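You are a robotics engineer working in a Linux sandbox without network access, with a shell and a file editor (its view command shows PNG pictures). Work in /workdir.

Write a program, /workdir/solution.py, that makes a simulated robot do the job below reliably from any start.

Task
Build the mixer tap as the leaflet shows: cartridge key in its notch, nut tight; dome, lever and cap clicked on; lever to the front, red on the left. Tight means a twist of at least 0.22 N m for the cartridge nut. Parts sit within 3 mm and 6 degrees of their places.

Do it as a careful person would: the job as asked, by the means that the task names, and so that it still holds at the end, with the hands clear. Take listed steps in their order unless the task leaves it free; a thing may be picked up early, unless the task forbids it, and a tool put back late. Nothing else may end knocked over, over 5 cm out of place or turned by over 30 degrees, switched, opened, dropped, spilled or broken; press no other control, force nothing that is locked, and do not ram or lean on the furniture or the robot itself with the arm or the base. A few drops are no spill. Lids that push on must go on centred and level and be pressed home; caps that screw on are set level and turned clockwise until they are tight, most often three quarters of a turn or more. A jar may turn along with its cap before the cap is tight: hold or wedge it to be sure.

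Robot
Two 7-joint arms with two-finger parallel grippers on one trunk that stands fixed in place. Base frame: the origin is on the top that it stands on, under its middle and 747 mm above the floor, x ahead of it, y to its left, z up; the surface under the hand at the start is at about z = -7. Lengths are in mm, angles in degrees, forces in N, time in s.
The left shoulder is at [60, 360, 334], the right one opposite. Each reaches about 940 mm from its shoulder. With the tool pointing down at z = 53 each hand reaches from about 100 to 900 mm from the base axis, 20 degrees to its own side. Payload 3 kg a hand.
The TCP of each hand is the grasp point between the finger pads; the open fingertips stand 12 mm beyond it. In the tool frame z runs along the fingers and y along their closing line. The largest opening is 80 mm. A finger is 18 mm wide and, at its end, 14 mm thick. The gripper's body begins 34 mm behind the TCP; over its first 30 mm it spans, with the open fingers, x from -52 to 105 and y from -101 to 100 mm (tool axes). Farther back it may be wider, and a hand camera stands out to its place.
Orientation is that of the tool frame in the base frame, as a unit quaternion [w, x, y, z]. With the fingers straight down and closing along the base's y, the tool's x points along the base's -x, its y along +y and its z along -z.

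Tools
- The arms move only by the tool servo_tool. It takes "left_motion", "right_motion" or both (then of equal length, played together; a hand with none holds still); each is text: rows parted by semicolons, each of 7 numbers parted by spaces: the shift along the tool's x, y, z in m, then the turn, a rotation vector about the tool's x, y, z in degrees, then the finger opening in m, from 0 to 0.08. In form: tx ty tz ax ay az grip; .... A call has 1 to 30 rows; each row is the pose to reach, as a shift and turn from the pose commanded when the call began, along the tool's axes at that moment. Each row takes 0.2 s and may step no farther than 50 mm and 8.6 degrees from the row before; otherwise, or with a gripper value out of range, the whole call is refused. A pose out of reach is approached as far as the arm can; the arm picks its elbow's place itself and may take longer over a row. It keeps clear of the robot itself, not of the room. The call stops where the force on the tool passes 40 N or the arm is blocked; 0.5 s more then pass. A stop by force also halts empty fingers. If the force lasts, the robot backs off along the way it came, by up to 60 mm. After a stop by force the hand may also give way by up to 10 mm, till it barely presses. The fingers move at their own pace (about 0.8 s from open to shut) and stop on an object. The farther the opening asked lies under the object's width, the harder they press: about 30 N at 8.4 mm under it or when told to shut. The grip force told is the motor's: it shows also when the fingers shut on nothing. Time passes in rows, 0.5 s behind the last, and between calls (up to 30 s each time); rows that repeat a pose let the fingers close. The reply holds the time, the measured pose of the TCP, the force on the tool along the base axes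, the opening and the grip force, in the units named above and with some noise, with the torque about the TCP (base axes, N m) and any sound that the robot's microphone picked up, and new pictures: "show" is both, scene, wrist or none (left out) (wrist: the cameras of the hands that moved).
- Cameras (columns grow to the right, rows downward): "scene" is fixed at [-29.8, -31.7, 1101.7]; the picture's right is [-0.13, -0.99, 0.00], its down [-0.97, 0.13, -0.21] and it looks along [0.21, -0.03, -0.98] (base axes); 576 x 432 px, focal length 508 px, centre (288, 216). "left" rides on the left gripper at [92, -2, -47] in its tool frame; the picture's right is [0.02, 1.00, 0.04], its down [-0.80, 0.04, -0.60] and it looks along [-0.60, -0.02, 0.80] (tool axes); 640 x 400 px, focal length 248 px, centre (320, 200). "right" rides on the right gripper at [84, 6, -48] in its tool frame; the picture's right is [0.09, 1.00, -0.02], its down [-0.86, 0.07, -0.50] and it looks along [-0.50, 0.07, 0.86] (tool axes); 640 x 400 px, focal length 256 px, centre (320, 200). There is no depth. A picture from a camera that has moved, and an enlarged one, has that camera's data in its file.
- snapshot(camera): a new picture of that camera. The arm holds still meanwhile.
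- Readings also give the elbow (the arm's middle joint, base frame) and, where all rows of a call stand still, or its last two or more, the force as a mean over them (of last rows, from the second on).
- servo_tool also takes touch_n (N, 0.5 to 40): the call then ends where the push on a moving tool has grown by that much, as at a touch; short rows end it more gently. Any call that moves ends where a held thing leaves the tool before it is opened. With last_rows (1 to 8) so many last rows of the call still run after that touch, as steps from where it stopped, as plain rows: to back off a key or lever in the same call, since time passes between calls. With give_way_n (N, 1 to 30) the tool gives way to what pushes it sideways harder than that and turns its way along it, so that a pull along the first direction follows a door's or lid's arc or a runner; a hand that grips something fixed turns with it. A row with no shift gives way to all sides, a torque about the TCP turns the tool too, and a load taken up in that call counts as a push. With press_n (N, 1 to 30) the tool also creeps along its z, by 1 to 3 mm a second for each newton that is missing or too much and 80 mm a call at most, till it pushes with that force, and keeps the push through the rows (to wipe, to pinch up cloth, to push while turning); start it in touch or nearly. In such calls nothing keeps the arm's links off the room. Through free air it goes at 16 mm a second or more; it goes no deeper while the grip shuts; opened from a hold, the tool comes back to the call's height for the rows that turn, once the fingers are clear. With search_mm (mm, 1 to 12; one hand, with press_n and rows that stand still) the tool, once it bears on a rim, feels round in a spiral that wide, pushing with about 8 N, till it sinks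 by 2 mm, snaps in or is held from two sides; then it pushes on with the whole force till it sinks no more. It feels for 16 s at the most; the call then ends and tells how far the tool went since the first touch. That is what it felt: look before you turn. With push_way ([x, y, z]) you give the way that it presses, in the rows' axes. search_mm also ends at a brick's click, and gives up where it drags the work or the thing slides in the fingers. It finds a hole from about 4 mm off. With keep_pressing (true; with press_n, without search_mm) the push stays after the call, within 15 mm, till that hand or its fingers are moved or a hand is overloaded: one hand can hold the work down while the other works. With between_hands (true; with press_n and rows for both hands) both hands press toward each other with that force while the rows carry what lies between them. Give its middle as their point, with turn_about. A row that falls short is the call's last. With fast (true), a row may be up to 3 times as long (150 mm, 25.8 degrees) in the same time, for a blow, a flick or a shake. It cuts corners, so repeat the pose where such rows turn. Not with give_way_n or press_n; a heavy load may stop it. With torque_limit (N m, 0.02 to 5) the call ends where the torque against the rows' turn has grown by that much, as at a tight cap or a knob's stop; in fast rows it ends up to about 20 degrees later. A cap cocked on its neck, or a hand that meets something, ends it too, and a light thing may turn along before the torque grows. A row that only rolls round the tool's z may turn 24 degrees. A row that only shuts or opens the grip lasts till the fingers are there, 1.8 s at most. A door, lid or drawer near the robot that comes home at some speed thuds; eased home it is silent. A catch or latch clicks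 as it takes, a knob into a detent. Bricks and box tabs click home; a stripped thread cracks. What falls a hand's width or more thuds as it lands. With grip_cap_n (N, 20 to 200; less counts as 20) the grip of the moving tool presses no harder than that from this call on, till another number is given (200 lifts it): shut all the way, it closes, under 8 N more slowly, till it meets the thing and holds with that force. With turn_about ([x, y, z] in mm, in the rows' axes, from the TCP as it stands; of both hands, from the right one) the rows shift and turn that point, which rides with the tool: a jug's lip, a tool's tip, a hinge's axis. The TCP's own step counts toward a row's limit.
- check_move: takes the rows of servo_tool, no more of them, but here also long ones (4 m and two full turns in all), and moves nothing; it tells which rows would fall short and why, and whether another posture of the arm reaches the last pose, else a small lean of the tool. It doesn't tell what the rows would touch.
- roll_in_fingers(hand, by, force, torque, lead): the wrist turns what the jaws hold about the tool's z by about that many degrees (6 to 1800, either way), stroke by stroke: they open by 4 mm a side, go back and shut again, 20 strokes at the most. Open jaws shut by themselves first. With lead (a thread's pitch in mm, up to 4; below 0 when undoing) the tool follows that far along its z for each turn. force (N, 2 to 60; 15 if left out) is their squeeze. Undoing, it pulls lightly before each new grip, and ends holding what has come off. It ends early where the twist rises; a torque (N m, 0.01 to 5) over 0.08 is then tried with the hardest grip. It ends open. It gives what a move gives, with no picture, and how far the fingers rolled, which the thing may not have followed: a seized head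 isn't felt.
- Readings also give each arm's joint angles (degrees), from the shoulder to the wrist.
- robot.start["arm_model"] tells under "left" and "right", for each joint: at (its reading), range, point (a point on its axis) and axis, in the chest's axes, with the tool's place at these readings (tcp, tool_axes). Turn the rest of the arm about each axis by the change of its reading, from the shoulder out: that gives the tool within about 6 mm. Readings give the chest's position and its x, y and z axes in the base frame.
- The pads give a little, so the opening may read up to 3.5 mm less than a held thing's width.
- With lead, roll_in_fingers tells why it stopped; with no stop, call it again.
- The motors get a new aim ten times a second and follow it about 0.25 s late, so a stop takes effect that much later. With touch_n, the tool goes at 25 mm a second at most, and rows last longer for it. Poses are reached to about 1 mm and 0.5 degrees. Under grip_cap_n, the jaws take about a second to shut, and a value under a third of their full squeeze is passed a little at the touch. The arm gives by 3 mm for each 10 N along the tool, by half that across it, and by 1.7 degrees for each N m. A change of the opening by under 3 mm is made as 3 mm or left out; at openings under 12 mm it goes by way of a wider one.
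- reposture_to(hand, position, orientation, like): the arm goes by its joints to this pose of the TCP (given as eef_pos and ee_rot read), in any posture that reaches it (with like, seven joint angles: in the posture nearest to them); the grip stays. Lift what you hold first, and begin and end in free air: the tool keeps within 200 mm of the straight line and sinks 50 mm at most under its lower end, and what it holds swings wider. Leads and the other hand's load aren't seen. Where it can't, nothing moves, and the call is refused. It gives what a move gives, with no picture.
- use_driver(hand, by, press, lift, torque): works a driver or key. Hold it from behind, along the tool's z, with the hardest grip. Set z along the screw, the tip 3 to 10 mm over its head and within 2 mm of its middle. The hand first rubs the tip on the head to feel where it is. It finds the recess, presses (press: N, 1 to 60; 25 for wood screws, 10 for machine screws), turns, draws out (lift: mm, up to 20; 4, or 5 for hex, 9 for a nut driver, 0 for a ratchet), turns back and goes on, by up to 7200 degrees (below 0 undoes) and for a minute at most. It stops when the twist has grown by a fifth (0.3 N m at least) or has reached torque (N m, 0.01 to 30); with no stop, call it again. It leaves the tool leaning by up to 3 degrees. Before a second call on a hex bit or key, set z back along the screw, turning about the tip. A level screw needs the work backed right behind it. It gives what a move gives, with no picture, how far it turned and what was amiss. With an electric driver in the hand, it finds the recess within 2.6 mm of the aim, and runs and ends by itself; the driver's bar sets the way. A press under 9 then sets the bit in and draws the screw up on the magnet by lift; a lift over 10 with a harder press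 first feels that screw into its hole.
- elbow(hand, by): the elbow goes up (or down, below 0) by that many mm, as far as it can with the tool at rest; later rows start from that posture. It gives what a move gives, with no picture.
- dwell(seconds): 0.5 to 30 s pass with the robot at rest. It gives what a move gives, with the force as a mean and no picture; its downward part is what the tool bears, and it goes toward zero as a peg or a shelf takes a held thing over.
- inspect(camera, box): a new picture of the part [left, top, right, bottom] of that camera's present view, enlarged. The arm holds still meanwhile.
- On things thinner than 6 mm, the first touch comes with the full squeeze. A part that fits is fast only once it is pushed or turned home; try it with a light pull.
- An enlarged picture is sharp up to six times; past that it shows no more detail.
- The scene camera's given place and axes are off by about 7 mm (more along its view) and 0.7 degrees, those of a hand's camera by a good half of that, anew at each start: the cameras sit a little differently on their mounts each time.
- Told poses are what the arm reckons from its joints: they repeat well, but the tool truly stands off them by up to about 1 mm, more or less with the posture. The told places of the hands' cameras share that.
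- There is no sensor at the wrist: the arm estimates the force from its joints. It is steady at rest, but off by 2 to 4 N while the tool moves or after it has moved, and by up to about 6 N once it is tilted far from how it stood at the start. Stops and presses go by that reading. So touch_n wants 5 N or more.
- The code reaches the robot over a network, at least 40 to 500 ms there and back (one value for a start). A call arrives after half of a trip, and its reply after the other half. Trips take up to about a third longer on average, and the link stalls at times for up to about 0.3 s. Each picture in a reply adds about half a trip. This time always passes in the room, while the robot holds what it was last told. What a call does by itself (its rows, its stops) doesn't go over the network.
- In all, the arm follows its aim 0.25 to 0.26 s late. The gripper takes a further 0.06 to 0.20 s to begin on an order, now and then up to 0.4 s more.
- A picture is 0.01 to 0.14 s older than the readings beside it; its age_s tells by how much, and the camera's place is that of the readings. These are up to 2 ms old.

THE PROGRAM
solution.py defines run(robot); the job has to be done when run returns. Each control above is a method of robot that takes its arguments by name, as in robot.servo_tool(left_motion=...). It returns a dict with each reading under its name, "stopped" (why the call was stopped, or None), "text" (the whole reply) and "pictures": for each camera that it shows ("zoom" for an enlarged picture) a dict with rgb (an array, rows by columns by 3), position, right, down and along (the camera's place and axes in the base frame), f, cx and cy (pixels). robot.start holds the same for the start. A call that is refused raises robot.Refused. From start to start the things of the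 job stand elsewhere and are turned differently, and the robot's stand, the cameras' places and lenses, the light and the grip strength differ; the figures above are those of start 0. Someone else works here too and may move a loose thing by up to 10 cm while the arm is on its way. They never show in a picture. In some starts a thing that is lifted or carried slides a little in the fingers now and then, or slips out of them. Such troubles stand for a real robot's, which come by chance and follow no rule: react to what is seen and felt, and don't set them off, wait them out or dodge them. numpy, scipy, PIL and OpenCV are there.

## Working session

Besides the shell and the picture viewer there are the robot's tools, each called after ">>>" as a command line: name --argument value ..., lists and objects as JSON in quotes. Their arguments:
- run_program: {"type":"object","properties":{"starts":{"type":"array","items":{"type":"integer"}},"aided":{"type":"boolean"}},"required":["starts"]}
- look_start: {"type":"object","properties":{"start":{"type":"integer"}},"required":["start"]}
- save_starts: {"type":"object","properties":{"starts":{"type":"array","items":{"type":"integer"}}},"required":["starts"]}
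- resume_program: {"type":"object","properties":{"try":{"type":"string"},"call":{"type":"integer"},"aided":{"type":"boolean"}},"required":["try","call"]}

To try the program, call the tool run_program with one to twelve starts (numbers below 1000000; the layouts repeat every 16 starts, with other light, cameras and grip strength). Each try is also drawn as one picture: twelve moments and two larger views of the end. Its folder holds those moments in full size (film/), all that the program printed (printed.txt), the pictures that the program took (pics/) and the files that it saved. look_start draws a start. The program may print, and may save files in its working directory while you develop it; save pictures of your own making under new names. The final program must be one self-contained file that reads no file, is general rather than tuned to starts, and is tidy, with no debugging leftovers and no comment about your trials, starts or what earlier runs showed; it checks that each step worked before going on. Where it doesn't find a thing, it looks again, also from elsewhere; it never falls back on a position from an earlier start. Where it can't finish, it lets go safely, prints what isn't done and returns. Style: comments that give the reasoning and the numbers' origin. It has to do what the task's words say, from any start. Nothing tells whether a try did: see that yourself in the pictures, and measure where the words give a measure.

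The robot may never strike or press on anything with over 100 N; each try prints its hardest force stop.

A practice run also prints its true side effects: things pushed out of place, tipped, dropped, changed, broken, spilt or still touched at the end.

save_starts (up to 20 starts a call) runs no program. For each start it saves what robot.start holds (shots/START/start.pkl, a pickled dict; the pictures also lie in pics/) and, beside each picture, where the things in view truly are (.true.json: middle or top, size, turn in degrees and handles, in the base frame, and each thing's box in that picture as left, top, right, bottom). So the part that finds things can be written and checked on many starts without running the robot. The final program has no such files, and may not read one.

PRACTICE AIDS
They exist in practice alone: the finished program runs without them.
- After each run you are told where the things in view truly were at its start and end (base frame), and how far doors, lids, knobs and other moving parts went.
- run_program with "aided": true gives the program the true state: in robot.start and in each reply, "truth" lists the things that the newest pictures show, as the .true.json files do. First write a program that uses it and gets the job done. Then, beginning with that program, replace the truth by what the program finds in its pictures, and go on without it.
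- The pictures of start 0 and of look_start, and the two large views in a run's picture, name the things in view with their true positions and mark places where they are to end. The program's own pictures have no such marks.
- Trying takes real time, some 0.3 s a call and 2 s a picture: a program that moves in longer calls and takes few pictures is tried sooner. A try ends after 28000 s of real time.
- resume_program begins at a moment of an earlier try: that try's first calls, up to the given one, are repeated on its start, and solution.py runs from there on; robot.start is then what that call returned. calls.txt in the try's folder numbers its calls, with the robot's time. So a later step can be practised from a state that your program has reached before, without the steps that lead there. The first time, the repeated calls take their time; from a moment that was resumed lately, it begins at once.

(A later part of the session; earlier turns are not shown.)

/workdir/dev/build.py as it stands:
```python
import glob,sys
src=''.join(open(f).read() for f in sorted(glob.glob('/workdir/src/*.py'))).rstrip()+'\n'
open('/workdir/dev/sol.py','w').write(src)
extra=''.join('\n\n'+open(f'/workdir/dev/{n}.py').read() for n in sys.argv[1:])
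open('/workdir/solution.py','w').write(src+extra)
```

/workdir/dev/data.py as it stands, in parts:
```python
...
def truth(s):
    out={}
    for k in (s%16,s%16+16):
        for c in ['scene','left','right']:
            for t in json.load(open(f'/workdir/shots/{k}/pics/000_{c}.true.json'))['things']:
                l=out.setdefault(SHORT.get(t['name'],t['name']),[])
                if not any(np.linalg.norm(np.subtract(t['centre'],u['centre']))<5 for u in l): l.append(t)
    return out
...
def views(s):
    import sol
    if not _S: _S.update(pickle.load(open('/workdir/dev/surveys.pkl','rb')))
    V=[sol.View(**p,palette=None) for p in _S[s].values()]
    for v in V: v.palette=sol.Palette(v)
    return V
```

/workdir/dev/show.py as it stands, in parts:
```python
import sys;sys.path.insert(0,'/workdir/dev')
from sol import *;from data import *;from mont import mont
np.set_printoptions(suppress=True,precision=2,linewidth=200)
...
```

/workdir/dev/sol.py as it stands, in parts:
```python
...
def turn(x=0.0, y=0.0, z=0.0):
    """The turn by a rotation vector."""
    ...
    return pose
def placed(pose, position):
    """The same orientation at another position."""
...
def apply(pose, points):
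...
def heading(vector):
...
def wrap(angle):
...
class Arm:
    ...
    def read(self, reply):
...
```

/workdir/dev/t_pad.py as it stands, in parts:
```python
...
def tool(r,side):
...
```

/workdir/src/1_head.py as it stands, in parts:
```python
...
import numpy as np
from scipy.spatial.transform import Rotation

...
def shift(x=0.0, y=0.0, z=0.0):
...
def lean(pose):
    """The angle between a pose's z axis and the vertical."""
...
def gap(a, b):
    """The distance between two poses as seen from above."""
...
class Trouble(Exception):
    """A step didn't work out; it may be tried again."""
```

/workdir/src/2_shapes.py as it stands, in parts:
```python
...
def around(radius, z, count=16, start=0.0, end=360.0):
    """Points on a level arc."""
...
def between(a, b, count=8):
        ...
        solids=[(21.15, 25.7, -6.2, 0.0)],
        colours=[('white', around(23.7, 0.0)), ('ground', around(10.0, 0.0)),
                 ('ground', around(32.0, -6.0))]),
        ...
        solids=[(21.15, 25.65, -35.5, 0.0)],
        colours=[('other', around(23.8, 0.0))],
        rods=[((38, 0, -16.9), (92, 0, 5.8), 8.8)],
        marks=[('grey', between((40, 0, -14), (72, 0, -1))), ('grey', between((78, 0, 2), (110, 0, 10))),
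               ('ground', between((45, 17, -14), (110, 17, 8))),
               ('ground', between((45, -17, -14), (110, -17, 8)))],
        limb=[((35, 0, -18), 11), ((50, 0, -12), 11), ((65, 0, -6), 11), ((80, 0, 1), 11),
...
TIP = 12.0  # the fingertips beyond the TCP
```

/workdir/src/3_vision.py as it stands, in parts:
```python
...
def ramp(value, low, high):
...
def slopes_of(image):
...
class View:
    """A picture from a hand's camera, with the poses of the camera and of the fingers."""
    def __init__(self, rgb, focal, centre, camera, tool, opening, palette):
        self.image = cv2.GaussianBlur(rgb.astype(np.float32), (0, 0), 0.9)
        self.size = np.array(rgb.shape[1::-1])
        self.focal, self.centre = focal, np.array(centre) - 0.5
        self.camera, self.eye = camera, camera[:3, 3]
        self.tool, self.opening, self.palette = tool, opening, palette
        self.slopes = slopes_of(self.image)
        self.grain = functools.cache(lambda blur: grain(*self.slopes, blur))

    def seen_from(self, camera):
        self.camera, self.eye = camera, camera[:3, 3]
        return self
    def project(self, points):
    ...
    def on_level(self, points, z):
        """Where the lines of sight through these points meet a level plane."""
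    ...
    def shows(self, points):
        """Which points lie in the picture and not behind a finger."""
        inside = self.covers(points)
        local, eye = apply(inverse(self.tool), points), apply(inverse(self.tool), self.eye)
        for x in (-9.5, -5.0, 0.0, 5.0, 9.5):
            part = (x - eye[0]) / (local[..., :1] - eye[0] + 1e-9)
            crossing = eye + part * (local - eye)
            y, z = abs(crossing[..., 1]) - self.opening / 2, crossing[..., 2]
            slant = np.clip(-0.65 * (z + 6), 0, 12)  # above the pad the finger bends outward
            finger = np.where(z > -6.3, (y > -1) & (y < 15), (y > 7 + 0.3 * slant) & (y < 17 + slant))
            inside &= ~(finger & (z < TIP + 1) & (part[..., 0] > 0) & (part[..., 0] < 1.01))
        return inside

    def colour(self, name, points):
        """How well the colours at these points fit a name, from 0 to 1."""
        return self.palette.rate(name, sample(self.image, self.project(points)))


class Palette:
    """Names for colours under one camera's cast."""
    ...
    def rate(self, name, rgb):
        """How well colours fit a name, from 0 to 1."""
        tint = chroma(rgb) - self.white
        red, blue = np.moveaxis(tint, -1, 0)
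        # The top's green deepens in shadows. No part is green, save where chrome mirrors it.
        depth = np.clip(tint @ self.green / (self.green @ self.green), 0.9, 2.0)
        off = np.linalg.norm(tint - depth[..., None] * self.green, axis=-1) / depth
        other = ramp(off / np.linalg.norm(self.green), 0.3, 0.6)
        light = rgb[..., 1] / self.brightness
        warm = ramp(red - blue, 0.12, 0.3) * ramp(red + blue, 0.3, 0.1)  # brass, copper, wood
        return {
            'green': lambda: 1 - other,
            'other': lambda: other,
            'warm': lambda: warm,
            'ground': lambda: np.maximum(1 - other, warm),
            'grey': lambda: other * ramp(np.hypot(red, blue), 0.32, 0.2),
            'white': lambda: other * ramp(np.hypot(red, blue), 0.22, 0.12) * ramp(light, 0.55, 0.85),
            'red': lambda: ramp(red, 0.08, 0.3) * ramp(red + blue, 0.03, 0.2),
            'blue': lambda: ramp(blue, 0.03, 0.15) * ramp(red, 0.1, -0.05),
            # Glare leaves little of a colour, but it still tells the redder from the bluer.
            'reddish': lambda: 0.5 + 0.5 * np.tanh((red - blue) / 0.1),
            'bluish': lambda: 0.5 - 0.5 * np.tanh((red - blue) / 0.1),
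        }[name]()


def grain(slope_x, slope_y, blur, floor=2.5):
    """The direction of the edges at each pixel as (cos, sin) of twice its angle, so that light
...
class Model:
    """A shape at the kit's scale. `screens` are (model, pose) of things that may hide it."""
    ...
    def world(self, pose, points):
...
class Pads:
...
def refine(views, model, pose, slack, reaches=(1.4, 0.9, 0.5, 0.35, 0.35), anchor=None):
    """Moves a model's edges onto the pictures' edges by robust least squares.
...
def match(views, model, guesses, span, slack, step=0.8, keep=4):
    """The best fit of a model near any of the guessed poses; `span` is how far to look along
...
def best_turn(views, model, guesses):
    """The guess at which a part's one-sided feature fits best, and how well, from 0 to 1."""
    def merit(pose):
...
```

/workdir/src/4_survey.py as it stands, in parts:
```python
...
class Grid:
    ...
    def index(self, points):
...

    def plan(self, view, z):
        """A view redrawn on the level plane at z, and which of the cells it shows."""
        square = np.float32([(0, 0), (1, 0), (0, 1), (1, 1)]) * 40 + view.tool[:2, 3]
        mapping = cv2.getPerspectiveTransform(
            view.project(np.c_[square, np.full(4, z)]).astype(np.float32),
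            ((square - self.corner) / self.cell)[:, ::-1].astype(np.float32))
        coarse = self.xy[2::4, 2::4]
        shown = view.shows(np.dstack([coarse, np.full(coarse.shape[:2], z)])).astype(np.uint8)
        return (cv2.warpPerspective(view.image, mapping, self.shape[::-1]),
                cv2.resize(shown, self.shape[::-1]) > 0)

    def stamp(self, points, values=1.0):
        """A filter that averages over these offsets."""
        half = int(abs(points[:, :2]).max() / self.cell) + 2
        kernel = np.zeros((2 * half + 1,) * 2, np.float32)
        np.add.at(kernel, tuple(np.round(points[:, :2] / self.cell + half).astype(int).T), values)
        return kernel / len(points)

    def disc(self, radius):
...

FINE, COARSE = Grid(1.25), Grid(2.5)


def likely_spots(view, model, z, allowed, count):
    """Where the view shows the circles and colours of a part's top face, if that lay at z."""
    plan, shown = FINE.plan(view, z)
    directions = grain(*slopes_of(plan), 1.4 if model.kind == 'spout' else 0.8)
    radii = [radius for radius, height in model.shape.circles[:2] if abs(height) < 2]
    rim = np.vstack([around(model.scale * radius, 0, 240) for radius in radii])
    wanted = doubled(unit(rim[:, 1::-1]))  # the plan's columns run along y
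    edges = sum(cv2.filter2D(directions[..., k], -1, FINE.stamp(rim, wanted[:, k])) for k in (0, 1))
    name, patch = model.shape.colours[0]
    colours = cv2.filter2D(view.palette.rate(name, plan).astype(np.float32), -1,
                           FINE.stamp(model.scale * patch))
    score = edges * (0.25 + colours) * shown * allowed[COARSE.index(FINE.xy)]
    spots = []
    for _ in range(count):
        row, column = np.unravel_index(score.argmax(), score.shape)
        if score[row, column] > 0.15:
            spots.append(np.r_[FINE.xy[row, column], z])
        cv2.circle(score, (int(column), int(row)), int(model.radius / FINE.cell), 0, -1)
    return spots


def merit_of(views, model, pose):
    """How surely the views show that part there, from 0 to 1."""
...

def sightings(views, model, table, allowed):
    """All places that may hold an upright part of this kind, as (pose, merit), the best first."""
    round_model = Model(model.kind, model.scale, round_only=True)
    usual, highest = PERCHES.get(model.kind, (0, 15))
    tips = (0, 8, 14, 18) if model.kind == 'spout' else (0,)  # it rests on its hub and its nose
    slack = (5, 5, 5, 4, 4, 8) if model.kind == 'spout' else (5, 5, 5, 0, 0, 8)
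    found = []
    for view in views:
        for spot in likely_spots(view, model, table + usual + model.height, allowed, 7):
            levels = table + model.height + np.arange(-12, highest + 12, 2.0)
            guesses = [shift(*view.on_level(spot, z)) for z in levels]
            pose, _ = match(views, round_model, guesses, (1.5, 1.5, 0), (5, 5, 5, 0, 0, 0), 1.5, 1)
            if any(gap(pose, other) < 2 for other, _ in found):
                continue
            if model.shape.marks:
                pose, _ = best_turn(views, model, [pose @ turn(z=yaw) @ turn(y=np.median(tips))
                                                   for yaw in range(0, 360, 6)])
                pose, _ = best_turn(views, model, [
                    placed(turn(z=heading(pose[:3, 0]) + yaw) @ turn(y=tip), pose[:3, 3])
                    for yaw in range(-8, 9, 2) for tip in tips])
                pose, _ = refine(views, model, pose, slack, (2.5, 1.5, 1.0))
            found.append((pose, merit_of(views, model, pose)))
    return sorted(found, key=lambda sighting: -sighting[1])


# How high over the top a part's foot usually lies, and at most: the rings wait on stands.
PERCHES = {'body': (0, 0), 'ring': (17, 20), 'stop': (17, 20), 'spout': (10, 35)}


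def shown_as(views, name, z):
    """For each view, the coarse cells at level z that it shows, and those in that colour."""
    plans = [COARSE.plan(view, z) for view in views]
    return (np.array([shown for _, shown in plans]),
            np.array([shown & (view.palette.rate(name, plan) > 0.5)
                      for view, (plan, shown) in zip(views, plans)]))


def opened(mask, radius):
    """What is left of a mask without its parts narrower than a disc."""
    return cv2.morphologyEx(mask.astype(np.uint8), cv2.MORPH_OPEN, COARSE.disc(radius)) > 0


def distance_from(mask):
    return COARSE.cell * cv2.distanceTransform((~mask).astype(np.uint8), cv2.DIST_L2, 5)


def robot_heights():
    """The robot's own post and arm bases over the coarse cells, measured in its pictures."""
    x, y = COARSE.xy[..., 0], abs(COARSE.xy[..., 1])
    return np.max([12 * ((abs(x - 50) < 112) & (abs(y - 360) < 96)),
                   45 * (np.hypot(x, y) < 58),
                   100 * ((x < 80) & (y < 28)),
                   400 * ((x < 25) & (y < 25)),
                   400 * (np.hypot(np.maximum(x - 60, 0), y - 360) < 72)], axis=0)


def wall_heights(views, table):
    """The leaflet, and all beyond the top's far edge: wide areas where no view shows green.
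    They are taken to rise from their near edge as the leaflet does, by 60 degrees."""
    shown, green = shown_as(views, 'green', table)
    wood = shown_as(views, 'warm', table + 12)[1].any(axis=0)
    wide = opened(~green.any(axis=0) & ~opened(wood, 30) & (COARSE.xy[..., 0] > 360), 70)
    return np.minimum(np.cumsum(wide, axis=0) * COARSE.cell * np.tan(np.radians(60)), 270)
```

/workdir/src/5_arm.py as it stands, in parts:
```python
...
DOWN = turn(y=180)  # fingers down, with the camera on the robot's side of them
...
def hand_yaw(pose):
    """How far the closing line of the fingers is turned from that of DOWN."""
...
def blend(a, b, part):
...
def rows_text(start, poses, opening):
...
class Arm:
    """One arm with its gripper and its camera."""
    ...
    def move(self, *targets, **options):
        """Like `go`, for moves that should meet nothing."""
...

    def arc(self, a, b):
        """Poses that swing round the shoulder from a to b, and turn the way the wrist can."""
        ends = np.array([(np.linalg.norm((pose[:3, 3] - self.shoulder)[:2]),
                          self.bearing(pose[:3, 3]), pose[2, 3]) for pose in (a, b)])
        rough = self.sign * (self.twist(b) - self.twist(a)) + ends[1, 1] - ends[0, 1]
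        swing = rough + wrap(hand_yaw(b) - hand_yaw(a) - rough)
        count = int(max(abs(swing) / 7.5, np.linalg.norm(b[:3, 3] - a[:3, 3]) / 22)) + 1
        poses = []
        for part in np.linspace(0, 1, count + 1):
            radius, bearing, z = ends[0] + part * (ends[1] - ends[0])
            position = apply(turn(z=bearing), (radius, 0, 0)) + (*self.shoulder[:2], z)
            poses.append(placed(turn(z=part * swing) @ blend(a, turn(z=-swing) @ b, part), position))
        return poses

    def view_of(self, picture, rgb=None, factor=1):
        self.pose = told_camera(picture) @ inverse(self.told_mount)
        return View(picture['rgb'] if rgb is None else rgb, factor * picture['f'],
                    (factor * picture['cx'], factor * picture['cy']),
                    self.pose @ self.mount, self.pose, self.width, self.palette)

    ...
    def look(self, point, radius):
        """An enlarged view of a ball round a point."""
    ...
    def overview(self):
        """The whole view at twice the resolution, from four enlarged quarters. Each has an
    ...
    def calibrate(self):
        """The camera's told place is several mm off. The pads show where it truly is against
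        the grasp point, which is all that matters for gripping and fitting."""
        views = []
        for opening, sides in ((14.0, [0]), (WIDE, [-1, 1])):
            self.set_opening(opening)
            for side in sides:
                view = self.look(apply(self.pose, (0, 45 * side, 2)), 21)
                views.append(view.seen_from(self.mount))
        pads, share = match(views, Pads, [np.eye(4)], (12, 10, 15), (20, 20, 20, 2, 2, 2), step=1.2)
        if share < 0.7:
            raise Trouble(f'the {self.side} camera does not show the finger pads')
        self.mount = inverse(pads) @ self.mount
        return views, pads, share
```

View /workdir/dev/m.png

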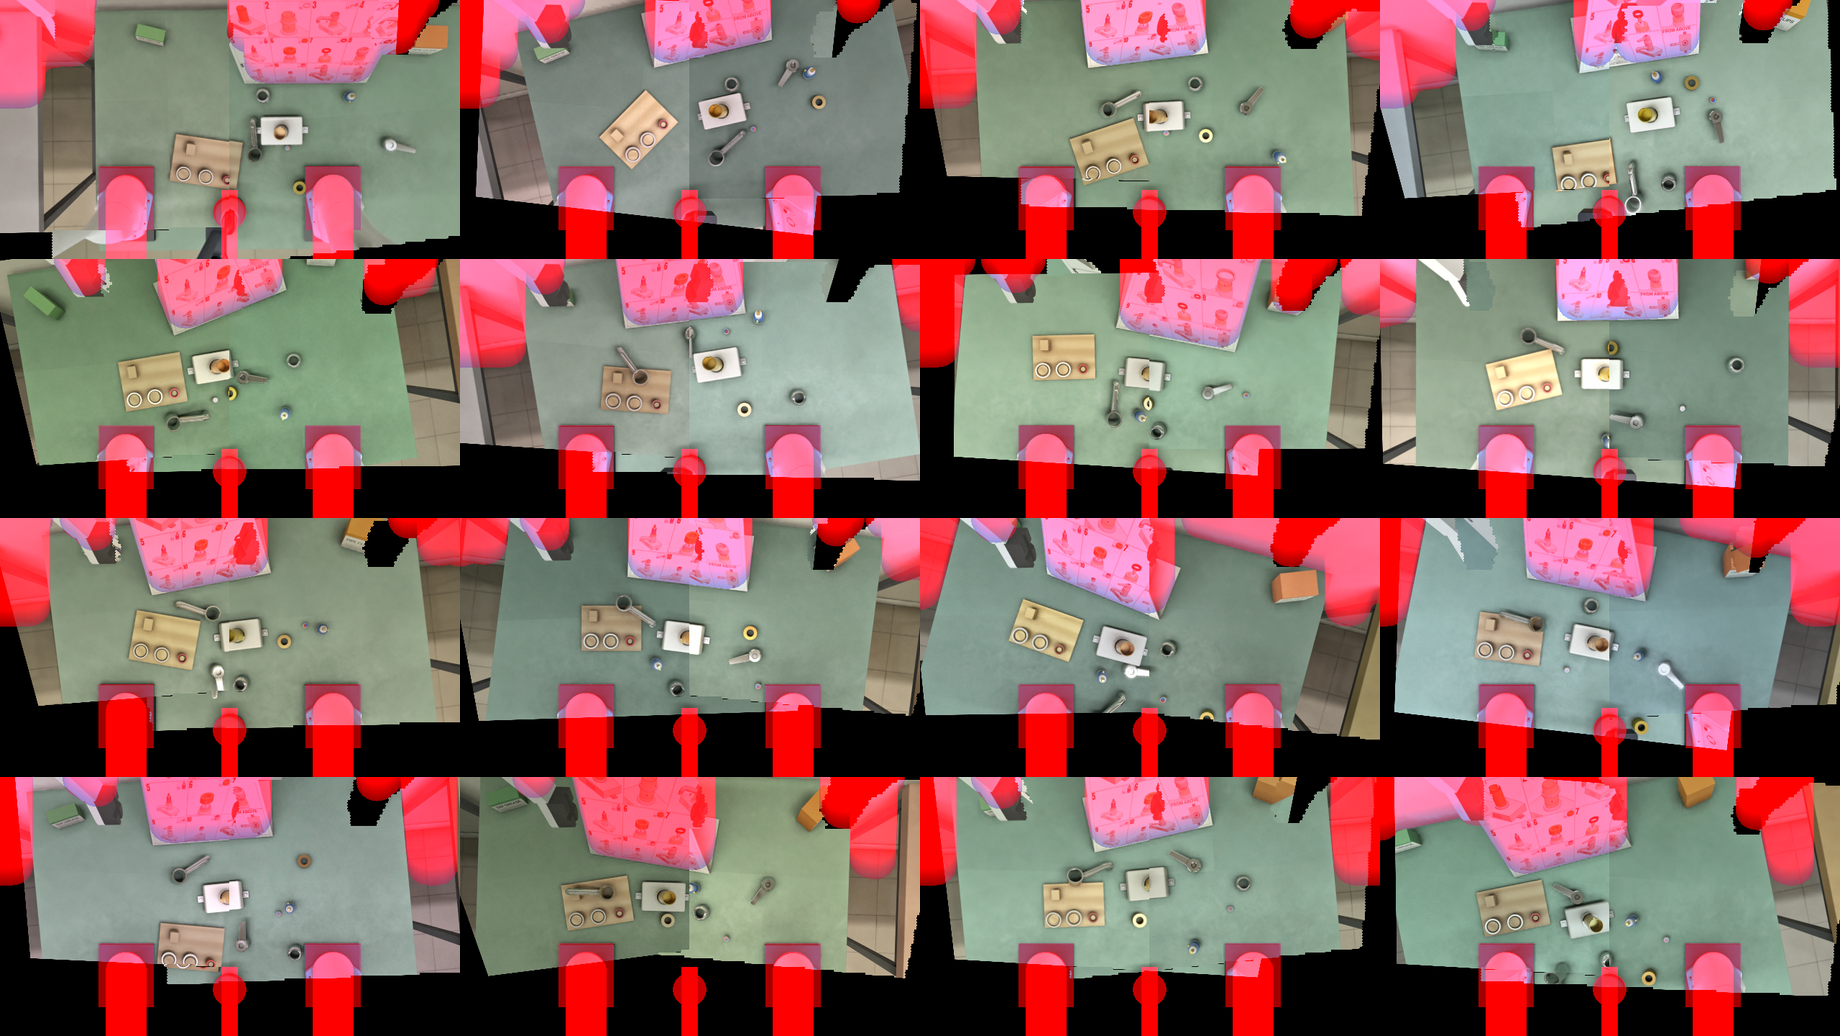

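```bash
cd /workdir && python - <<'E'
s=open('src/3_vision.py').read()
s=s.replace("""            'grey': lambda""","""            'lit': lambda: np.maximum(1 - other, warm) * ramp(light, 0.5, 0.8),
            'grey': lambda""")
open('src/3_vision.py','w').write(s)
s=open('src/2_shapes.py').read()
s=s.replace("('ground', around(10.0, 0.0))","('lit', around(8.0, 0.0))")
s=s.replace("""               ('ground', between((45, 17, -14), (110, 17, 8))),
               ('ground', between((45, -17, -14), (110, -17, 8)))],""","""               ('ground', np.r_[between((45, 15, -14), (110, 15, 8)),
                                between((45, -15, -14), (110, -15, 8))])],""")
open('src/2_shapes.py','w').write(s)
s=open('src/4_survey.py').read()
i=s.index('def sightings');j=s.index('def shown_as')
s=s[:i]+'''# How high over the top a part's foot usually lies, and at most: the rings wait on stands.
PERCHES = {'body': (0, 0), 'ring': (17, 20), 'stop': (17, 20), 'spout': (10, 35)}


def posed(position, yaw, tip=0.0):
    return placed(turn(z=yaw) @ turn(y=tip), position)


def find(views, model, table, allowed):
    """The likeliest pose of an upright part in the allowed cells, and its merit."""
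    usual, highest = PERCHES.get(model.kind, (0, 15))
    levels = table + model.height + np.arange(-14, highest + 14, 2.0)
    tips = (13, 0, 7, 18) if model.kind == 'spout' else (0,)  # it rests on its hub and its nose
    slack = (5, 5, 5, 3, 4, 8) if model.kind == 'spout' else (5, 5, 5, 0, 0, 8)
    found = [(None, 0.0)]
    for view in views:
        for spot in likely_spots(view, model, table + usual + model.height, allowed, 3):
            yaw = 0.0
            if model.shape.marks:
                guesses = [posed(spot, yaw, tips[0]) for yaw in range(0, 360, 5)]
                yaw = heading(best_turn([view], model, guesses)[0][:3, 0])
            guesses = [posed(view.on_level(spot, z), yaw, tip) for tip in tips for z in levels]
            pose, _ = match(views, model, guesses, (1.5, 1.5, 0), slack, step=1.5, keep=1)
            if model.shape.marks:
                guesses = [posed(pose[:3, 3], yaw + more, tip)
                           for more in range(-16, 17, 2) for tip in tips]
                pose, _ = refine(views, model, best_turn(views, model, guesses)[0], slack, (2.5, 1.5, 1))
            found.append((pose, merit_of(views, model, pose)))
    return max(found, key=lambda sighting: sighting[1])


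'''+s[j:]
s=s.replace('''    wide = opened(~green.any(axis=0) & ~opened(wood, 30) & (COARSE.xy[..., 0] > 360), 70)
''','''    covered = ~green.any(axis=0) & ~opened(wood, COARSE.disc(30)) & (COARSE.xy[..., 0] > 360)
    wide = np.any([opened(covered, COARSE.bar(70, 220, yaw)) for yaw in range(-32, 33, 8)], axis=0)
''')
s=s.replace('''def opened(mask, radius):
    """What is left of a mask without its parts narrower than a disc."""
    return cv2.morphologyEx(mask.astype(np.uint8), cv2.MORPH_OPEN, COARSE.disc(radius)) > 0''','''def opened(mask, figure):
    """The parts of a mask that a figure fits into."""
    return cv2.morphologyEx(mask.astype(np.uint8), cv2.MORPH_OPEN, figure) > 0''')
s=s.replace('''

FINE, COARSE''','''
    def bar(self, depth, width, yaw):
        half = int(np.hypot(depth, width) / 2 / self.cell)
        cells = np.mgrid[-half:half + 1, -half:half + 1, 0:1][..., 0].transpose(1, 2, 0)
        local = apply(turn(z=-yaw), cells * self.cell)
        return np.all(abs(local) < (depth / 2, width / 2, 1), axis=-1).astype(np.uint8)


FINE, COARSE''')
open('src/4_survey.py','w').write(s)
E
cat > dev/t_det.py <<'E'
import sys,time;sys.path.insert(0,'dev')
from show import *
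ims=[];out={}
for s in map(int,sys.argv[2:]):
    V=views(s);T=truth(s);t=time.time();line=''
    allowed=(wall_heights(V,-5)==0)&(robot_heights()<20);out[s]=[]
    for kind in 'body cartridge stop cap lever ring ring nut spout dome'.split():
        M=Model(kind,.975);p,m=find(V,M,-5,allowed)
        if p is None: line+=' %s none'%kind;continue
        e=min([np.hypot(*(apply(p,((M.reach-M.radius)/2,0,-10))[:2]-u['centre'][:2])) for u in T[kind]]) if kind in T else 0
        line+=' %s %.2f%s'%(kind[:3],m,'' if e<8 else '!!%d'%e);out[s].append((kind,p))
        if M.shape.marks: line+='(%d)'%wrap(heading(p[:3,0])-T[kind][0]['yaw']-dict(cartridge=90,cap=180).get(kind,-90))
        allowed&=np.linalg.norm(COARSE.xy-p[:2,3],axis=-1)>M.radius+8+20*(kind=='body')
    print(s,line,'%.0fs'%(time.time()-t),flush=True)
pickle.dump(out,open(f'dev/det{sys.argv[1]}.pkl','wb'))
E
python dev/build.py; (python dev/t_det.py a 0 16 17 18 19 20 21 22 23 > /tmp/a &  python dev/t_det.py b 24 25 26 27 28 29 30 31 > /tmp/b; wait; cat /tmp/a /tmp/b)
```

```text
0  bod 0.11 car 0.25(-5) sto 0.44 cap 0.30(0) lev 0.49(0) rin 0.56 rin 0.54 nut 0.48 spo 0.26(0) dom 0.47 12s
16  bod 0.30 car 0.49(0) sto 0.40 cap 0.30(-1) lev 0.49!!8(0) rin 0.65 rin 0.55 nut 0.29!!408 spo 0.38(0) dom 0.50 11s
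17  bod 0.54 car 0.49(1) sto 0.60 cap 0.58(1) lev 0.43(0) rin 0.70 rin 0.67 nut 0.70 spo 0.52(2) dom 0.48 12s
18  bod 0.56 car 0.53(0) sto 0.60 cap 0.32(0) lev 0.47(0) rin 0.71 rin 0.67 nut 0.79 spo 0.16!!264(140) dom 0.59 11s
19  bod 0.53 car 0.47(-3) sto 0.56 cap 0.46(6) lev 0.39(0) rin 0.59 rin 0.57 nut 0.61 spo 0.62(0) dom 0.64 12s
20  bod 0.49 car 0.41(-1) sto 0.72 cap 0.53(1) lev 0.36(0) rin 0.69 rin 0.65 nut 0.73 spo 0.39(3) dom 0.50 11s
21  bod 0.51 car 0.45(0) sto 0.55 cap 0.34(6) lev 0.50(0) rin 0.63 rin 0.62 nut 0.67 spo 0.56(0) dom 0.50 11s
22  bod 0.50 car 0.44(0) sto 0.70 cap 0.41(20) lev 0.47(1) rin 0.84 rin 0.82 nut 0.65 spo 0.39(-1) dom 0.49 11s
23  bod 0.52 car 0.46(0) sto 0.69 cap 0.41(3) lev 0.49(0) rin 0.61 rin 0.56 nut 0.71 spo 0.60(1) dom 0.57 11s
24  bod 0.56 car 0.44(-1) sto 0.67 cap 0.45(0) lev 0.52(0) rin 0.83 rin 0.81 nut 0.72 spo 0.65(0) dom 0.51 11s
25  bod 0.58 car 0.57(0) sto 0.76 cap 0.60(0) lev 0.50(0) rin 0.86 rin 0.85 nut 0.82 spo 0.63(1) dom 0.55 12s
26  bod 0.49 car 0.43(0) sto 0.56 cap 0.48(0) lev 0.26(0) rin 0.70 rin 0.33 nut 0.75 spo 0.19!!626(88) dom 0.53 12s
27  bod 0.57 car 0.46(0) sto 0.68 cap 0.46(1) lev 0.44(0) rin 0.71 rin 0.69 nut 0.79 spo 0.46(0) dom 0.67 12s
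28  bod 0.44 car 0.41(0) sto 0.52 cap 0.51(-2) lev 0.41(0) rin 0.67 rin 0.52 nut 0.65 spo 0.47(-2) dom 0.43 11s
29  bod 0.52 car 0.42(2) sto 0.61 cap 0.37(1) lev 0.44(0) rin 0.76 rin 0.70 nut 0.58 spo 0.43(0) dom 0.54 11s
30  bod 0.53 car 0.47(175) sto 0.62 cap 0.49(2) lev 0.52(0) rin 0.57 rin 0.57 nut 0.68 spo 0.52(-2) dom 0.60 12s
31  bod 0.50 car 0.43(-20) sto 0.72 cap 0.46(-2) lev 0.40(-1) rin 0.72 rin 0.72 nut 0.73 spo 0.45!!360(-105) dom 0.49 11s
```

```bash
cd /workdir && python - <<'E'
s=open('src/3_vision.py').read()
s=s.replace('''        self.grain = functools.cache(lambda blur: grain(*self.slopes, blur))
''','''        self.grain = functools.cache(lambda blur: grain(*self.slopes, blur))
        self.painted = functools.cache(
            lambda name: self.palette.rate(name, self.image).astype(np.float32))
''')
s=s.replace('''    def colour(self, name, points):''','''    @functools.cached_property
    def clear(self):
        """The pixels that look past the fingers."""
        pixels = np.mgrid[1.5:self.size[0]:4, 1.5:self.size[1]:4].T
        rays = np.dstack([(pixels - self.centre) / self.focal, np.ones(pixels.shape[:2])])
        return cv2.resize(self.shows(apply(self.camera, 500 * rays)).astype(np.float32), self.size)

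    def colour(self, name, points):''')
s=s.replace("""            slant = np.clip(-0.65 * (z + 6), 0, 12)  # above the pad the finger bends outward
            finger = np.where(z > -6.3, (y > -1) & (y < 15), (y > 7 + 0.3 * slant) & (y < 17 + slant))""","""            slant = np.clip(-0.65 * (z + 6), 0, 12)  # above the pad the finger bends outward
            finger = np.where(z > -6.3, (y > -1) & (y < 15), (y > 6.5) & (y < 17 + slant))""")
open('src/3_vision.py','w').write(s)
s=open('src/2_shapes.py').read()
s=s.replace("colours=[('other', around(23.8, 0.0))],","colours=[('other', around(23.8, 0.0)), ('ground', around(32.0, 0.0)),\n                 ('ground', around(15.0, 0.0))],")
open('src/2_shapes.py','w').write(s)
s=open('src/4_survey.py').read()
i=s.index('    def plan(');j=s.index('    def stamp')
s=s[:i]+'''    def plan(self, view, image, z):
        """An image of a view, redrawn on the level plane at z."""
        square = np.float32([(0, 0), (1, 0), (0, 1), (1, 1)]) * 40 + view.tool[:2, 3]
        mapping = cv2.getPerspectiveTransform(
            view.project(np.c_[square, np.full(4, z)]).astype(np.float32),
            ((square - self.corner) / self.cell)[:, ::-1].astype(np.float32))
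        return cv2.warpPerspective(image, mapping, self.shape[::-1])

'''+s[j:]
s=s.replace('''    plan, shown = FINE.plan(view, z)
    directions = grain(*slopes_of(plan), 1.4''','''    directions = grain(*slopes_of(FINE.plan(view, view.image, z)), 1.4''')
i=s.index("    name, patch = model.shape.colours[0]");j=s.index("    spots = []")
s=s[:i]+'''    score = edges * FINE.plan(view, view.clear, z) * np.kron(allowed, np.ones((2, 2), bool))
    for name, patch in model.shape.colours:
        patch = model.scale * patch
        plan = FINE.plan(view, view.painted(name), z + patch[0, 2])
        score *= 0.2 + 0.8 * cv2.filter2D(plan, -1, FINE.stamp(patch))
'''+s[j:]
s=s.replace("score[row, column] > 0.15","score[row, column] > 0.03")
i=s.index('def shown_as');j=s.index('def opened')
s=s[:i]+'''def shown_as(views, name, z):
    """The coarse cells at level z that some view shows in that colour."""
    return np.any([COARSE.plan(view, view.painted(name) * view.clear, z) > 0.5 for view in views], axis=0)


'''+s[j:]
s=s.replace('''    shown, green = shown_as(views, 'green', table)
    wood = shown_as(views, 'warm', table + 12)[1].any(axis=0)
    covered = ~green.any(axis=0) & ~opened(wood, COARSE.disc(30)) & (COARSE.xy[..., 0] > 360)
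''','''    wood = opened(shown_as(views, 'warm', table + 12), COARSE.disc(30))
    covered = ~shown_as(views, 'green', table) & ~wood & (COARSE.xy[..., 0] > 360)
''')
open('src/4_survey.py','w').write(s)
E
python dev/build.py; (python dev/t_det.py a 0 16 17 18 19 20 21 22 23 > /tmp/a &  python dev/t_det.py b 24 25 26 27 28 29 30 31 > /tmp/b; wait; cat /tmp/a /tmp/b)
```

```text
Still running in the background as job /tmp/bash_jobs.1000/3ffb74b2ae0c (pid 3110).
```

```bash
cd /workdir; cat /tmp/a /tmp/b; free -m; kill -- -$(cat /tmp/bash_jobs.1000/3ffb74b2ae0c/pid)
```

```text
0  bod 0.41 car 0.24(21) sto 0.43 cap 0.30(0) lev 0.49(0) rin 0.56 rin 0.54 nut 0.48 spo 0.24(0) dom 0.47 13s
16  bod 0.46 car 0.49(0) sto 0.40 cap 0.30(-1) lev 0.49!!8(0) rin 0.65 rin 0.55 nut 0.29!!408 spo 0.36(0) dom 0.50 13s
17  bod 0.54 car 0.50(1) sto 0.60 cap 0.58(1) lev 0.43(0) rin 0.70 rin 0.67 nut 0.70 spo 0.50(2) dom 0.48 13s
18  bod 0.56 car 0.53(0) sto 0.60 cap 0.32(0) lev 0.47(0) rin 0.71 rin 0.67 nut 0.79 spo 0.50(0) dom 0.59 14s
19  bod 0.53 car 0.47(-3) sto 0.56 cap 0.46(6) lev 0.39(0) rin 0.59 rin 0.57 nut 0.61 spo 0.39(2) dom 0.64 13s
20  bod 0.49 car 0.41(-1) sto 0.72 cap 0.52(0) lev 0.36(0) rin 0.69 rin 0.65 nut 0.73 spo 0.35(3) dom 0.50 13s
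24  bod 0.56 car 0.44(-1) sto 0.67 cap 0.45(0) lev 0.52(0) rin 0.83 rin 0.81 nut 0.72 spo 0.59(0) dom 0.51 13s
25  bod 0.58 car 0.57(0) sto 0.76 cap 0.60(0) lev 0.50(0) rin 0.86 rin 0.85 nut 0.82 spo 0.58(1) dom 0.55 12s
26  bod 0.50 car 0.43(0) sto 0.56 cap 0.48(0) lev 0.26(0) rin 0.70 rin 0.33 nut 0.24!!701 spo 0.05!!310(105) dom 0.53 13s
27  bod 0.57 car 0.46(0) sto 0.68 cap 0.46(1) lev 0.44(0) rin 0.71 rin 0.69 nut 0.79 spo 0.36(0) dom 0.66 14s
28  bod 0.44 car 0.41(0) sto 0.52 cap 0.51(-2) lev 0.41(0) rin 0.67 rin 0.52 nut 0.65 spo 0.44(-2) dom 0.43 13s
29  bod 0.52 car 0.42(2) sto 0.61 cap 0.36(1) lev 0.43(0) rin 0.76 rin 0.70 nut 0.58 spo 0.46(-1) dom 0.54 13s
30  bod 0.53 car 0.54(0) sto 0.62 cap 0.49(2) lev 0.52(0) rin 0.57 rin 0.57 nut 0.68 spo 0.33(-2) dom 0.60 14s
               total        used        free      shared  buff/cache   available
Mem:            3984        3895          89          13          32          86
Swap:              0           0           0
```

```bash
cd /workdir && python - <<'E'
s=open('src/3_vision.py').read()
s=s.replace('''        self.grain = functools.cache(lambda blur: grain(*self.slopes, blur))
        self.painted = functools.cache(
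            lambda name: self.palette.rate(name, self.image).astype(np.float32))
''','''        self.kept = {}

    def grain(self, blur):
        if blur not in self.kept:
            self.kept[blur] = grain(*self.slopes, blur)
        return self.kept[blur]

    def painted(self, name):
        """How well each pixel has that colour, from 0 to 1."""
        if name not in self.kept:
            self.kept[name] = (255 * self.palette.rate(name, self.image)).astype(np.uint8)
        return self.kept[name] / np.float32(255)
''')
open('src/3_vision.py','w').write(s)
s=open('src/4_survey.py').read()
s+='''@dataclass(eq=False)
class Thing:
    model: Model
    pose: np.ndarray

    @property
    def kind(self):
        return self.model.kind

    def heights(self, core=True):
        """The z of its upper side over the coarse cells."""
        model, result = self.model, np.full(COARSE.shape, FREE, np.float32)
        if self.kind == 'base':  # 93 x 143 mm, with a low screwed tab at either end
            x, y = np.moveaxis(abs((COARSE.xy - self.pose[:2, 3]) @ self.pose[:2, :2]), -1, 0)
            result[(x < 13) & (y < 94)] = self.pose[2, 3] - 24
            result[(x < 46.5 * model.scale) & (y < 71.5 * model.scale)] = self.pose[2, 3] + 1
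            return result
        discs = [(np.add(middle, (0, 0, radius)), radius) for middle, radius in model.shape.limb]
        discs += [((0, 0, top), outer) for _, outer, _, top in model.shape.solids if core]
        for top, radius in discs:
            *middle, z = model.world(self.pose, top)
            inside = np.linalg.norm(COARSE.xy - np.float32(middle), axis=-1) < radius * model.scale
            result[inside] = np.maximum(result[inside], z)
        return result


FREE = -1000.0  # the height of a cell with nothing on it


def box_points(x, y, z, spacing):
    """Points on the faces of a box that spans these ranges."""
    axes = [np.linspace(*span, int(abs(span[1] - span[0]) / spacing) + 2) for span in (x, y, z)]
    points = np.stack(np.meshgrid(*axes), -1).reshape(-1, 3)
    return points[np.any((points == points.min(0)) | (points == points.max(0)), axis=1)]


def finger_points(opening):
    """Both fingers in the tool frame: 18 x 14 mm at their ends, and bent outward above."""
    half = opening / 2
    one = np.vstack([box_points((-9, 9), (half, half + 14), (-6, TIP), 4),
                     box_points((-10, 10), (half + 10, half + 23), (-22, -20), 6),
                     box_points((-11, 11), (half + 12, half + 32), (-34, -32), 6)])
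    return np.vstack([one, one * (1, -1, 1)])


# The gripper's beam, the box on one side of it and the camera on the other, then the wrist.
HAND_POINTS = np.vstack([box_points((-22, 22), (-101, 101), (-100, -34), 9),
                         box_points((-52, -22), (-40, 40), (-84, -42), 10),
                         box_points((22, 108), (-22, 22), (-100, -34), 9),
                         *(around(radius, z, 24) for radius, z in
                           ((46, -105), (60, -150), (65, -210), (65, -270)))])


class Terrain:
    """The heights of everything that a hand has to keep clear of."""

    def __init__(self, layers):
        self.heights, self.grown = np.max(layers, axis=0).astype(np.float32), {}

    def overlap(self, points, margin):
        """How deep points lie in what stands within a margin round them."""
        if margin not in self.grown:
            self.grown[margin] = cv2.dilate(self.heights, COARSE.disc(margin))
        return float(np.max(self.grown[margin][COARSE.index(points)] - points[:, 2]))

    def room(self, pose, fingers):
        """The room round a hand in steps from 0, where it would collide, to 5. A step is 2.5 mm
        at the fingers and twice that at the rest of the hand, whose shape is known less well."""
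        fingers, hand = apply(pose, fingers), apply(pose, HAND_POINTS)
        for step in range(5):
            if self.overlap(fingers, 2.5 * step) > -1 or self.overlap(hand, 5 * step) > -3 * step:
                return step
        return 5


'''
open('src/4_survey.py','w').write(s)

s=open('src/5_arm.py').read()
i=s.index('    def arc(');j=s.index('    def view_of')
s=s[:i]+'''    def strain(self, pose):
        """From 0 for an easy pose to 1 at the end of the wrist's turn or of the elbow's range.
        The wrist's centre lies 207 mm behind the TCP and 88 mm toward the shoulder."""
        out = apply(pose, (0, 0, -207)) - self.shoulder
        stretch = np.hypot(np.linalg.norm(out[:2]) - 88, out[2])
        return max(ramp(abs(self.twist(pose)), 120, 160), ramp(stretch, 270, 205), ramp(stretch, 660, 725))

    def arc(self, a, b, turning=(0.0, 1.0), spacing=1.0):
        """Poses that swing round the shoulder from a to b. The wrist turns the way it can,
        during the given part of the swing."""
        ends = np.array([(np.linalg.norm((pose[:3, 3] - self.shoulder)[:2]),
                          self.bearing(pose[:3, 3]), pose[2, 3]) for pose in (a, b)])
        swing = ends[1, 1] - ends[0, 1]
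        rough = self.sign * (self.twist(b) - self.twist(a))
        twist = rough + wrap(hand_yaw(b) - hand_yaw(a) - swing - rough)
        count = max((abs(swing) + abs(twist) / np.ptp(turning)) / 8, gap(a, b) / 24)
        poses = []
        for part in np.linspace(0, 1, int(count / spacing) + 2):
            radius, bearing, z = ends[0] + part * (ends[1] - ends[0])
            position = apply(turn(z=bearing), (radius, 0, 0)) + (*self.shoulder[:2], z)
            turned = ramp(part, *turning)
            poses.append(placed(turn(z=part * swing + turned * twist)
                                @ blend(a, turn(z=-swing - twist) @ b, turned), position))
        return poses

    def reaches(self, poses):
        text = rows_text(self.pose, poses, self.opening)
        return 'fall short' not in self.robot.check_move(**{self.side + '_motion': text})['text']

'''+s[j:]
s=s.replace("        return views, pads, share\n","")
open('src/5_arm.py','w').write(s)
E
cat > src/6_job.py <<'E'
# --------------------------------------------------------------------------------------------
# The job
# --------------------------------------------------------------------------------------------

@dataclass
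class Step:
    """One of the leaflet's steps. Heights are of the part's origin over the body's rim."""
    kind: str
    name: str
    tips: float    # where the fingertips go, from the part's origin
    width: float   # the part's width there
    entry: float   # the height at which it first meets the tap
    seat: float    # the height at which it is home
    facing: float = None  # where its x points, counted from the tap's back; None if it is round


STEPS = [
    Step('ring', 'lower glide ring', -6.2, 51.4, 6.2, -53.5),
    Step('spout', 'spout', -16.0, 51.3, 35.5, -18.0, 180),
    Step('ring', 'upper glide ring', -6.2, 51.4, 6.2, -11.8),
    Step('cartridge', 'cartridge', 2.0, 22.8, 33.8, 0.0, 0),
    Step('nut', 'cartridge nut', -13.0, 46.6, 17.7, 3.0),
    Step('stop', 'heat stop ring', -6.5, 32.6, 20.6, 10.8),
    Step('dome', 'dome', -23.0, 53.2, 30.3, 15.5),
    Step('lever', 'lever', -20.0, 45.4, 57.0, 43.0, 180),
    Step('cap', 'red and blue cap', -5.0, 17.6, 56.0, 48.0, 90),
]

# The plainest parts are looked for first; their spots are then left out for the others.
SEARCH_ORDER = ['cartridge', 'stop', 'cap', 'lever', 'ring', 'nut', 'spout', 'dome']
ROOM_COST = [np.inf, 70, 30, 12, 4, 0]  # by Terrain.room, in the units of one degree of tilt


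def raised(pose, by):
    return shift(z=by) @ pose


class Job:
    def __init__(self, robot):
        self.robot = robot
        self.arms = [Arm(robot, 'left'), Arm(robot, 'right')]
        self.table, self.scale = -5.0, 0.98  # first guesses, until the body has been measured
        self.ground = np.maximum(robot_heights(), 300 * (COARSE.xy[..., 0] > 400))
        self.body = self.base = None
        self.loose, self.fitted = [], []
        self.taps = {}  # the body's pose as each arm reckons it

    def model(self, kind, **options):
        return Model(kind, self.scale, **options)

    def terrain(self, coreless=(), without=()):
        things = [t for t in (self.base, self.body, *self.loose, *self.fitted) if t and t not in without]
        return Terrain([self.ground] + [thing.heights(thing not in coreless) for thing in things])

    # ---- Getting about

    def route(self, arm, start, target, terrain, load=()):
        """The lowest way from start to target that keeps hand and load well off everything."""
        points = np.vstack([HAND_POINTS, finger_points(max(arm.width, arm.opening)), *load])
        routes = []
        for turning in ((0, 1), (0.5, 1), (0, 0.5), (0.3, 0.7)):
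            poses = arm.arc(start, target, turning)
            needs = []
            for pose in poses:
                at = apply(pose, points)
                # Loose things may have been moved meanwhile; none stands higher than 66 mm.
                needs.append(pose[2, 3] + max(terrain.overlap(at, 15) + 15,
                                              self.table + 75 - at[:, 2].min(), 0))
            needs = maximum_filter1d(needs, 3)
            heights = np.minimum(np.maximum.accumulate(needs), np.maximum.accumulate(needs[::-1])[::-1])
            routes.append((heights.mean() + 0.3 * len(poses),
                           [raised(pose, z - pose[2, 3]) for pose, z in zip(poses, heights)]))
        return min(routes, key=lambda route: route[0])[1] + [target]

    def travel(self, arm, target, load=()):
        first, *rest = self.route(arm, arm.pose, target, self.terrain(), load)
        # The arm cuts corners, so it waits a row at both ends of the level part.
        arm.move(first, first, *rest[:-1], *rest[-2:], pace=30)

    def make_way_for(self, arm):
        for other in self.arms:
            rest = shift(200, 735 * other.sign, 400) @ turn(z=70 * other.sign) @ DOWN
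            if other is not arm and gap(other.pose, rest) > 20:
                self.travel(other, rest)

    # ---- Looking

    def go_aloft(self, x=300.0, y=170.0, z=500.0):
        """Brings both cameras over the top, looking straight down."""
        for arm in self.arms:
            if arm.pose[2, 3] < 380:
                self.travel(arm, shift(460, 300 * arm.sign, 400) @ DOWN)
        for arm in self.arms:
            tool = DOWN @ turn(y=35)
            self.travel(arm, shift(x, y * arm.sign, z) @ tool @ shift(*-arm.mount[:3, 3]))

    def survey(self, wanted):
        views = [arm.overview() for arm in self.arms]
        for arm, view in zip(self.arms, views):
            arm.palette = view.palette = Palette(view)
        walls, robot = wall_heights(views, self.table), robot_heights()
        allowed = (walls == 0) & (robot < 20)
        if self.body is None:
            self.find_tap(views, allowed)
        allowed &= distance_from(self.body.heights() > FREE) > 20
        self.loose = []
        for kind in sorted(wanted, key=SEARCH_ORDER.index):
            model = self.model(kind)
            pose, merit = find(views, model, self.table, allowed)
            if merit > 0.12:
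                self.loose.append(Thing(model, pose))
                allowed &= np.linalg.norm(COARSE.xy - pose[:2, 3], axis=-1) > model.radius + 8
        # The board is 12 mm thick. Whatever else covers the top is taken to be as high as a carton.
        board = cv2.morphologyEx(opened(shown_as(views, 'warm', self.table + 12), COARSE.disc(3)).astype(np.uint8),
                                 cv2.MORPH_CLOSE, COARSE.disc(10))
        board = (board > 0) & (distance_from(opened(board, COARSE.disc(45))) < 25)
        known = board | (walls > 0) | (robot > 0) | (self.things_heights() > FREE)
        others = opened(~shown_as(views, 'green', self.table) & (distance_from(known) > 45)
                        & (COARSE.xy[..., 0] > 200), COARSE.disc(10))
        self.ground = np.max([np.where(layer > 0, layer + foot, FREE) for layer, foot in
                              ((robot, 0), (walls, self.table), (12 * board, self.table), (80 * others, self.table))], axis=0)

    def things_heights(self):
        return np.max([t.heights() for t in (self.base, self.body, *self.loose, *self.fitted)], axis=0)

    def find_tap(self, views, allowed):
        model = self.model('body')
        pose, merit = find(views, model, self.table, allowed)
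        if merit < 0.15:
            raise Trouble("the tap's body is not in sight")
        base = self.model('base')
        foot = raised(pose, base.height - model.height)[:3, 3]
        guess, _ = best_turn(views, base, [posed(foot, yaw) for yaw in range(-90, 90, 2)])
        guess, _ = refine(views, base, guess, (2, 2, 2, 0, 0, 5), (4, 3, 2))
        self.base = Thing(base, guess)
        self.body = Thing(model, placed(guess, pose[:3, 3]))
        self.table = pose[2, 3] - model.height

    def measure_tap(self, arm):
        """The body's pose as this arm reckons it, and the kit's scale, from three sides."""
        views, middle = [], self.body.pose[:3, 3]
        terrain, fingers = self.terrain(), finger_points(arm.opening)
        for twist in (-100, 0, 100):
            yaw = arm.bearing(middle) + arm.sign * (twist - 45)
            pose = shift(*middle) @ turn(z=yaw) @ shift(z=45) @ DOWN
            while terrain.room(pose, fingers) < 5:
                pose = raised(pose, 10)
            self.travel(arm, pose)
            views.append(arm.look(middle - (0, 0, 8), 32))
        guess = self.body.pose
        fits = {}
        for scales in (np.arange(-0.08, 0.081, 0.02), np.arange(-0.015, 0.016, 0.0025)):
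            for scale in self.scale + scales:
                fits[scale] = match(views, Model('body', scale, round_only=True), [guess], (4, 4, 6) if len(scales) < 10 else (0, 0, 0),
                                    (5, 5, 5, 0, 0, 0), keep=1)
            self.scale = max(fits, key=lambda scale: fits[scale][1])
            guess, share = fits[self.scale]
        return views, fits


E
python - <<'E'
s=open('/workdir/src/1_head.py').read().replace("from scipy.spatial","from scipy.ndimage import maximum_filter1d\nfrom scipy.spatial");open('/workdir/src/1_head.py','w').write(s)
E
cat > dev/rec.py <<'E'
import pickle,os,sys
np.set_printoptions(suppress=True,precision=2,linewidth=200)
def log(*a):
    with open('log.txt','a') as f: print(*a,file=f)
def P(p): return '[%.1f %.1f %.1f|y%.1f l%.1f]'%(*p[:3,3],heading(p[:3,0]) if p[2,2]>0 else wrap(hand_yaw(p)),min(lean(p),180-lean(p)))
_n=[0];_view_of=Arm.view_of
def view_of(self,picture,rgb=None,factor=1):
    v=_view_of(self,picture,rgb,factor);_n[0]+=1;v.n=_n[0];os.makedirs('v',exist_ok=True)
    raw=np.clip(picture['rgb'] if rgb is None else rgb,0,255).astype(np.uint8)
    who=sys._getframe(2).f_code.co_name
    pickle.dump((dict(rgb=raw,focal=v.focal,centre=v.centre+.5,camera=v.camera,tool=v.tool,opening=v.opening),self.palette and vars(self.palette)),open(f'v/{v.n:03d}_{self.side}_{who}.pkl','wb'))
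    log('   view',v.n,who);return v
Arm.view_of=view_of
class Spy:
    def __init__(s,r): s.r=r;s.start=r.start;s.Refused=r.Refused;s.n=0
    def __getattr__(s,name):
        def call(**k):
            s.n+=1;r=getattr(s.r,name)(**k)
            if name not in('inspect','snapshot'):
                side=k.get('hand') or ('left' if 'left_motion' in k else 'right');rows=k.get(side+'_motion','').count(';')+1
                extra=' | '.join(l for l in r['text'].split('\n') if l and not l.startswith(('left_','right_','chest','time')))
                st=''
                if side+'_eef_pos' in r: st='%s w%.1f F%s T%s q%s'%(r[side+'_eef_pos'],r[side+'_gripper_width'],np.round(r[side+'_wrist_force']).astype(int).tolist(),np.round(r[side+'_wrist_torque'],2).tolist(),np.round(r[side+'_joint angles']).astype(int).tolist())
                log(' #%d'%s.n,name.replace('servo_tool','s'),side[0],rows,{a:b for a,b in k.items() if 'motion' not in a} or '',st.replace(', ',','),extra[:400])
            return r
        return call
E
cat >> dev/show.py <<'E'
def load(run,n):
    d,p=pickle.load(open(glob.glob(f'/workdir/runs/{run}*/v/{n:03d}_*')[0],'rb'));v=View(**d,palette=None);v.raw=d['rgb']
    if p: v.palette=Palette.__new__(Palette);vars(v.palette).update(p)
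    elif v.size[0]>1000: v.palette=Palette(v)
    return v
E
cat > dev/x1.py <<'E'
def run(robot):
    job=Job(Spy(robot));job.go_aloft()
    for a in job.arms: a.calibrate()
    job.survey([s.kind for s in STEPS])
    for t in [job.base,job.body]+job.loose: log(t.kind,P(t.pose))
    for a in job.arms:
        job.make_way_for(a);V,fits=job.measure_tap(a)
        log(a.side,job.scale,P(fits[job.scale][0]),' '.join('%.3f:%.2f'%(k,f[1]) for k,f in sorted(fits.items())))
E
python dev/build.py rec x1 guard
```

```text
(no output)
```

>>> run_program --starts '[14]' --aided true

```text
start 14: the program ran to its end; ended at 85 s after 44 calls; force stops 0; side effects: none; picture: runs/014_start14/film.png
truly, at the start (base frame, mm): glide ring middle [247.0, 326.0, 18.0], turned 119.0 degrees; swivel spout middle [405.0, 203.0, 22.0], turned 19.0 degrees; glide ring middle [253.0, 259.0, 19.0], turned -88.0 degrees; mixer cartridge middle [157.0, -159.0, 30.0], turned -28.0 degrees; heat stop ring middle [255.0, 196.0, 20.0], turned 0.0 degrees; cartridge nut middle [244.0, 40.0, 7.0], turned 9.0 degrees; dome cover middle [366.0, -323.0, 11.0], turned 79.0 degrees; mixer lever middle [441.0, -130.0, 14.0], turned 152.0 degrees; red and blue index cap middle [281.0, -281.0, 4.0], turned -91.0 degrees; leaflet middle [615.0, 7.0, 130.0], turned -77.0 degrees; tap parts board middle [295.0, 261.0, 14.0], turned -88.0 degrees; pipe clips carton middle [703.0, -409.0, 34.0], turned -21.0 degrees; tap grease carton middle [628.0, 506.0, 17.0], turned -79.0 degrees
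truly, at the end (base frame, mm): glide ring middle [247.0, 326.0, 18.0], turned 119.0 degrees; swivel spout middle [405.0, 203.0, 22.0], turned 19.0 degrees; glide ring middle [253.0, 259.0, 19.0], turned -88.0 degrees; mixer cartridge middle [157.0, -159.0, 30.0], turned -28.0 degrees; heat stop ring middle [255.0, 196.0, 20.0], turned 0.0 degrees; cartridge nut middle [244.0, 40.0, 7.0], turned 9.0 degrees; dome cover middle [366.0, -323.0, 11.0], turned 79.0 degrees; mixer lever middle [441.0, -130.0, 14.0], turned 152.0 degrees; red and blue index cap middle [281.0, -281.0, 4.0], turned -91.0 degrees; leaflet middle [615.0, 7.0, 130.0], turned -77.0 degrees; tap parts board middle [295.0, 261.0, 14.0], turned -88.0 degrees
```

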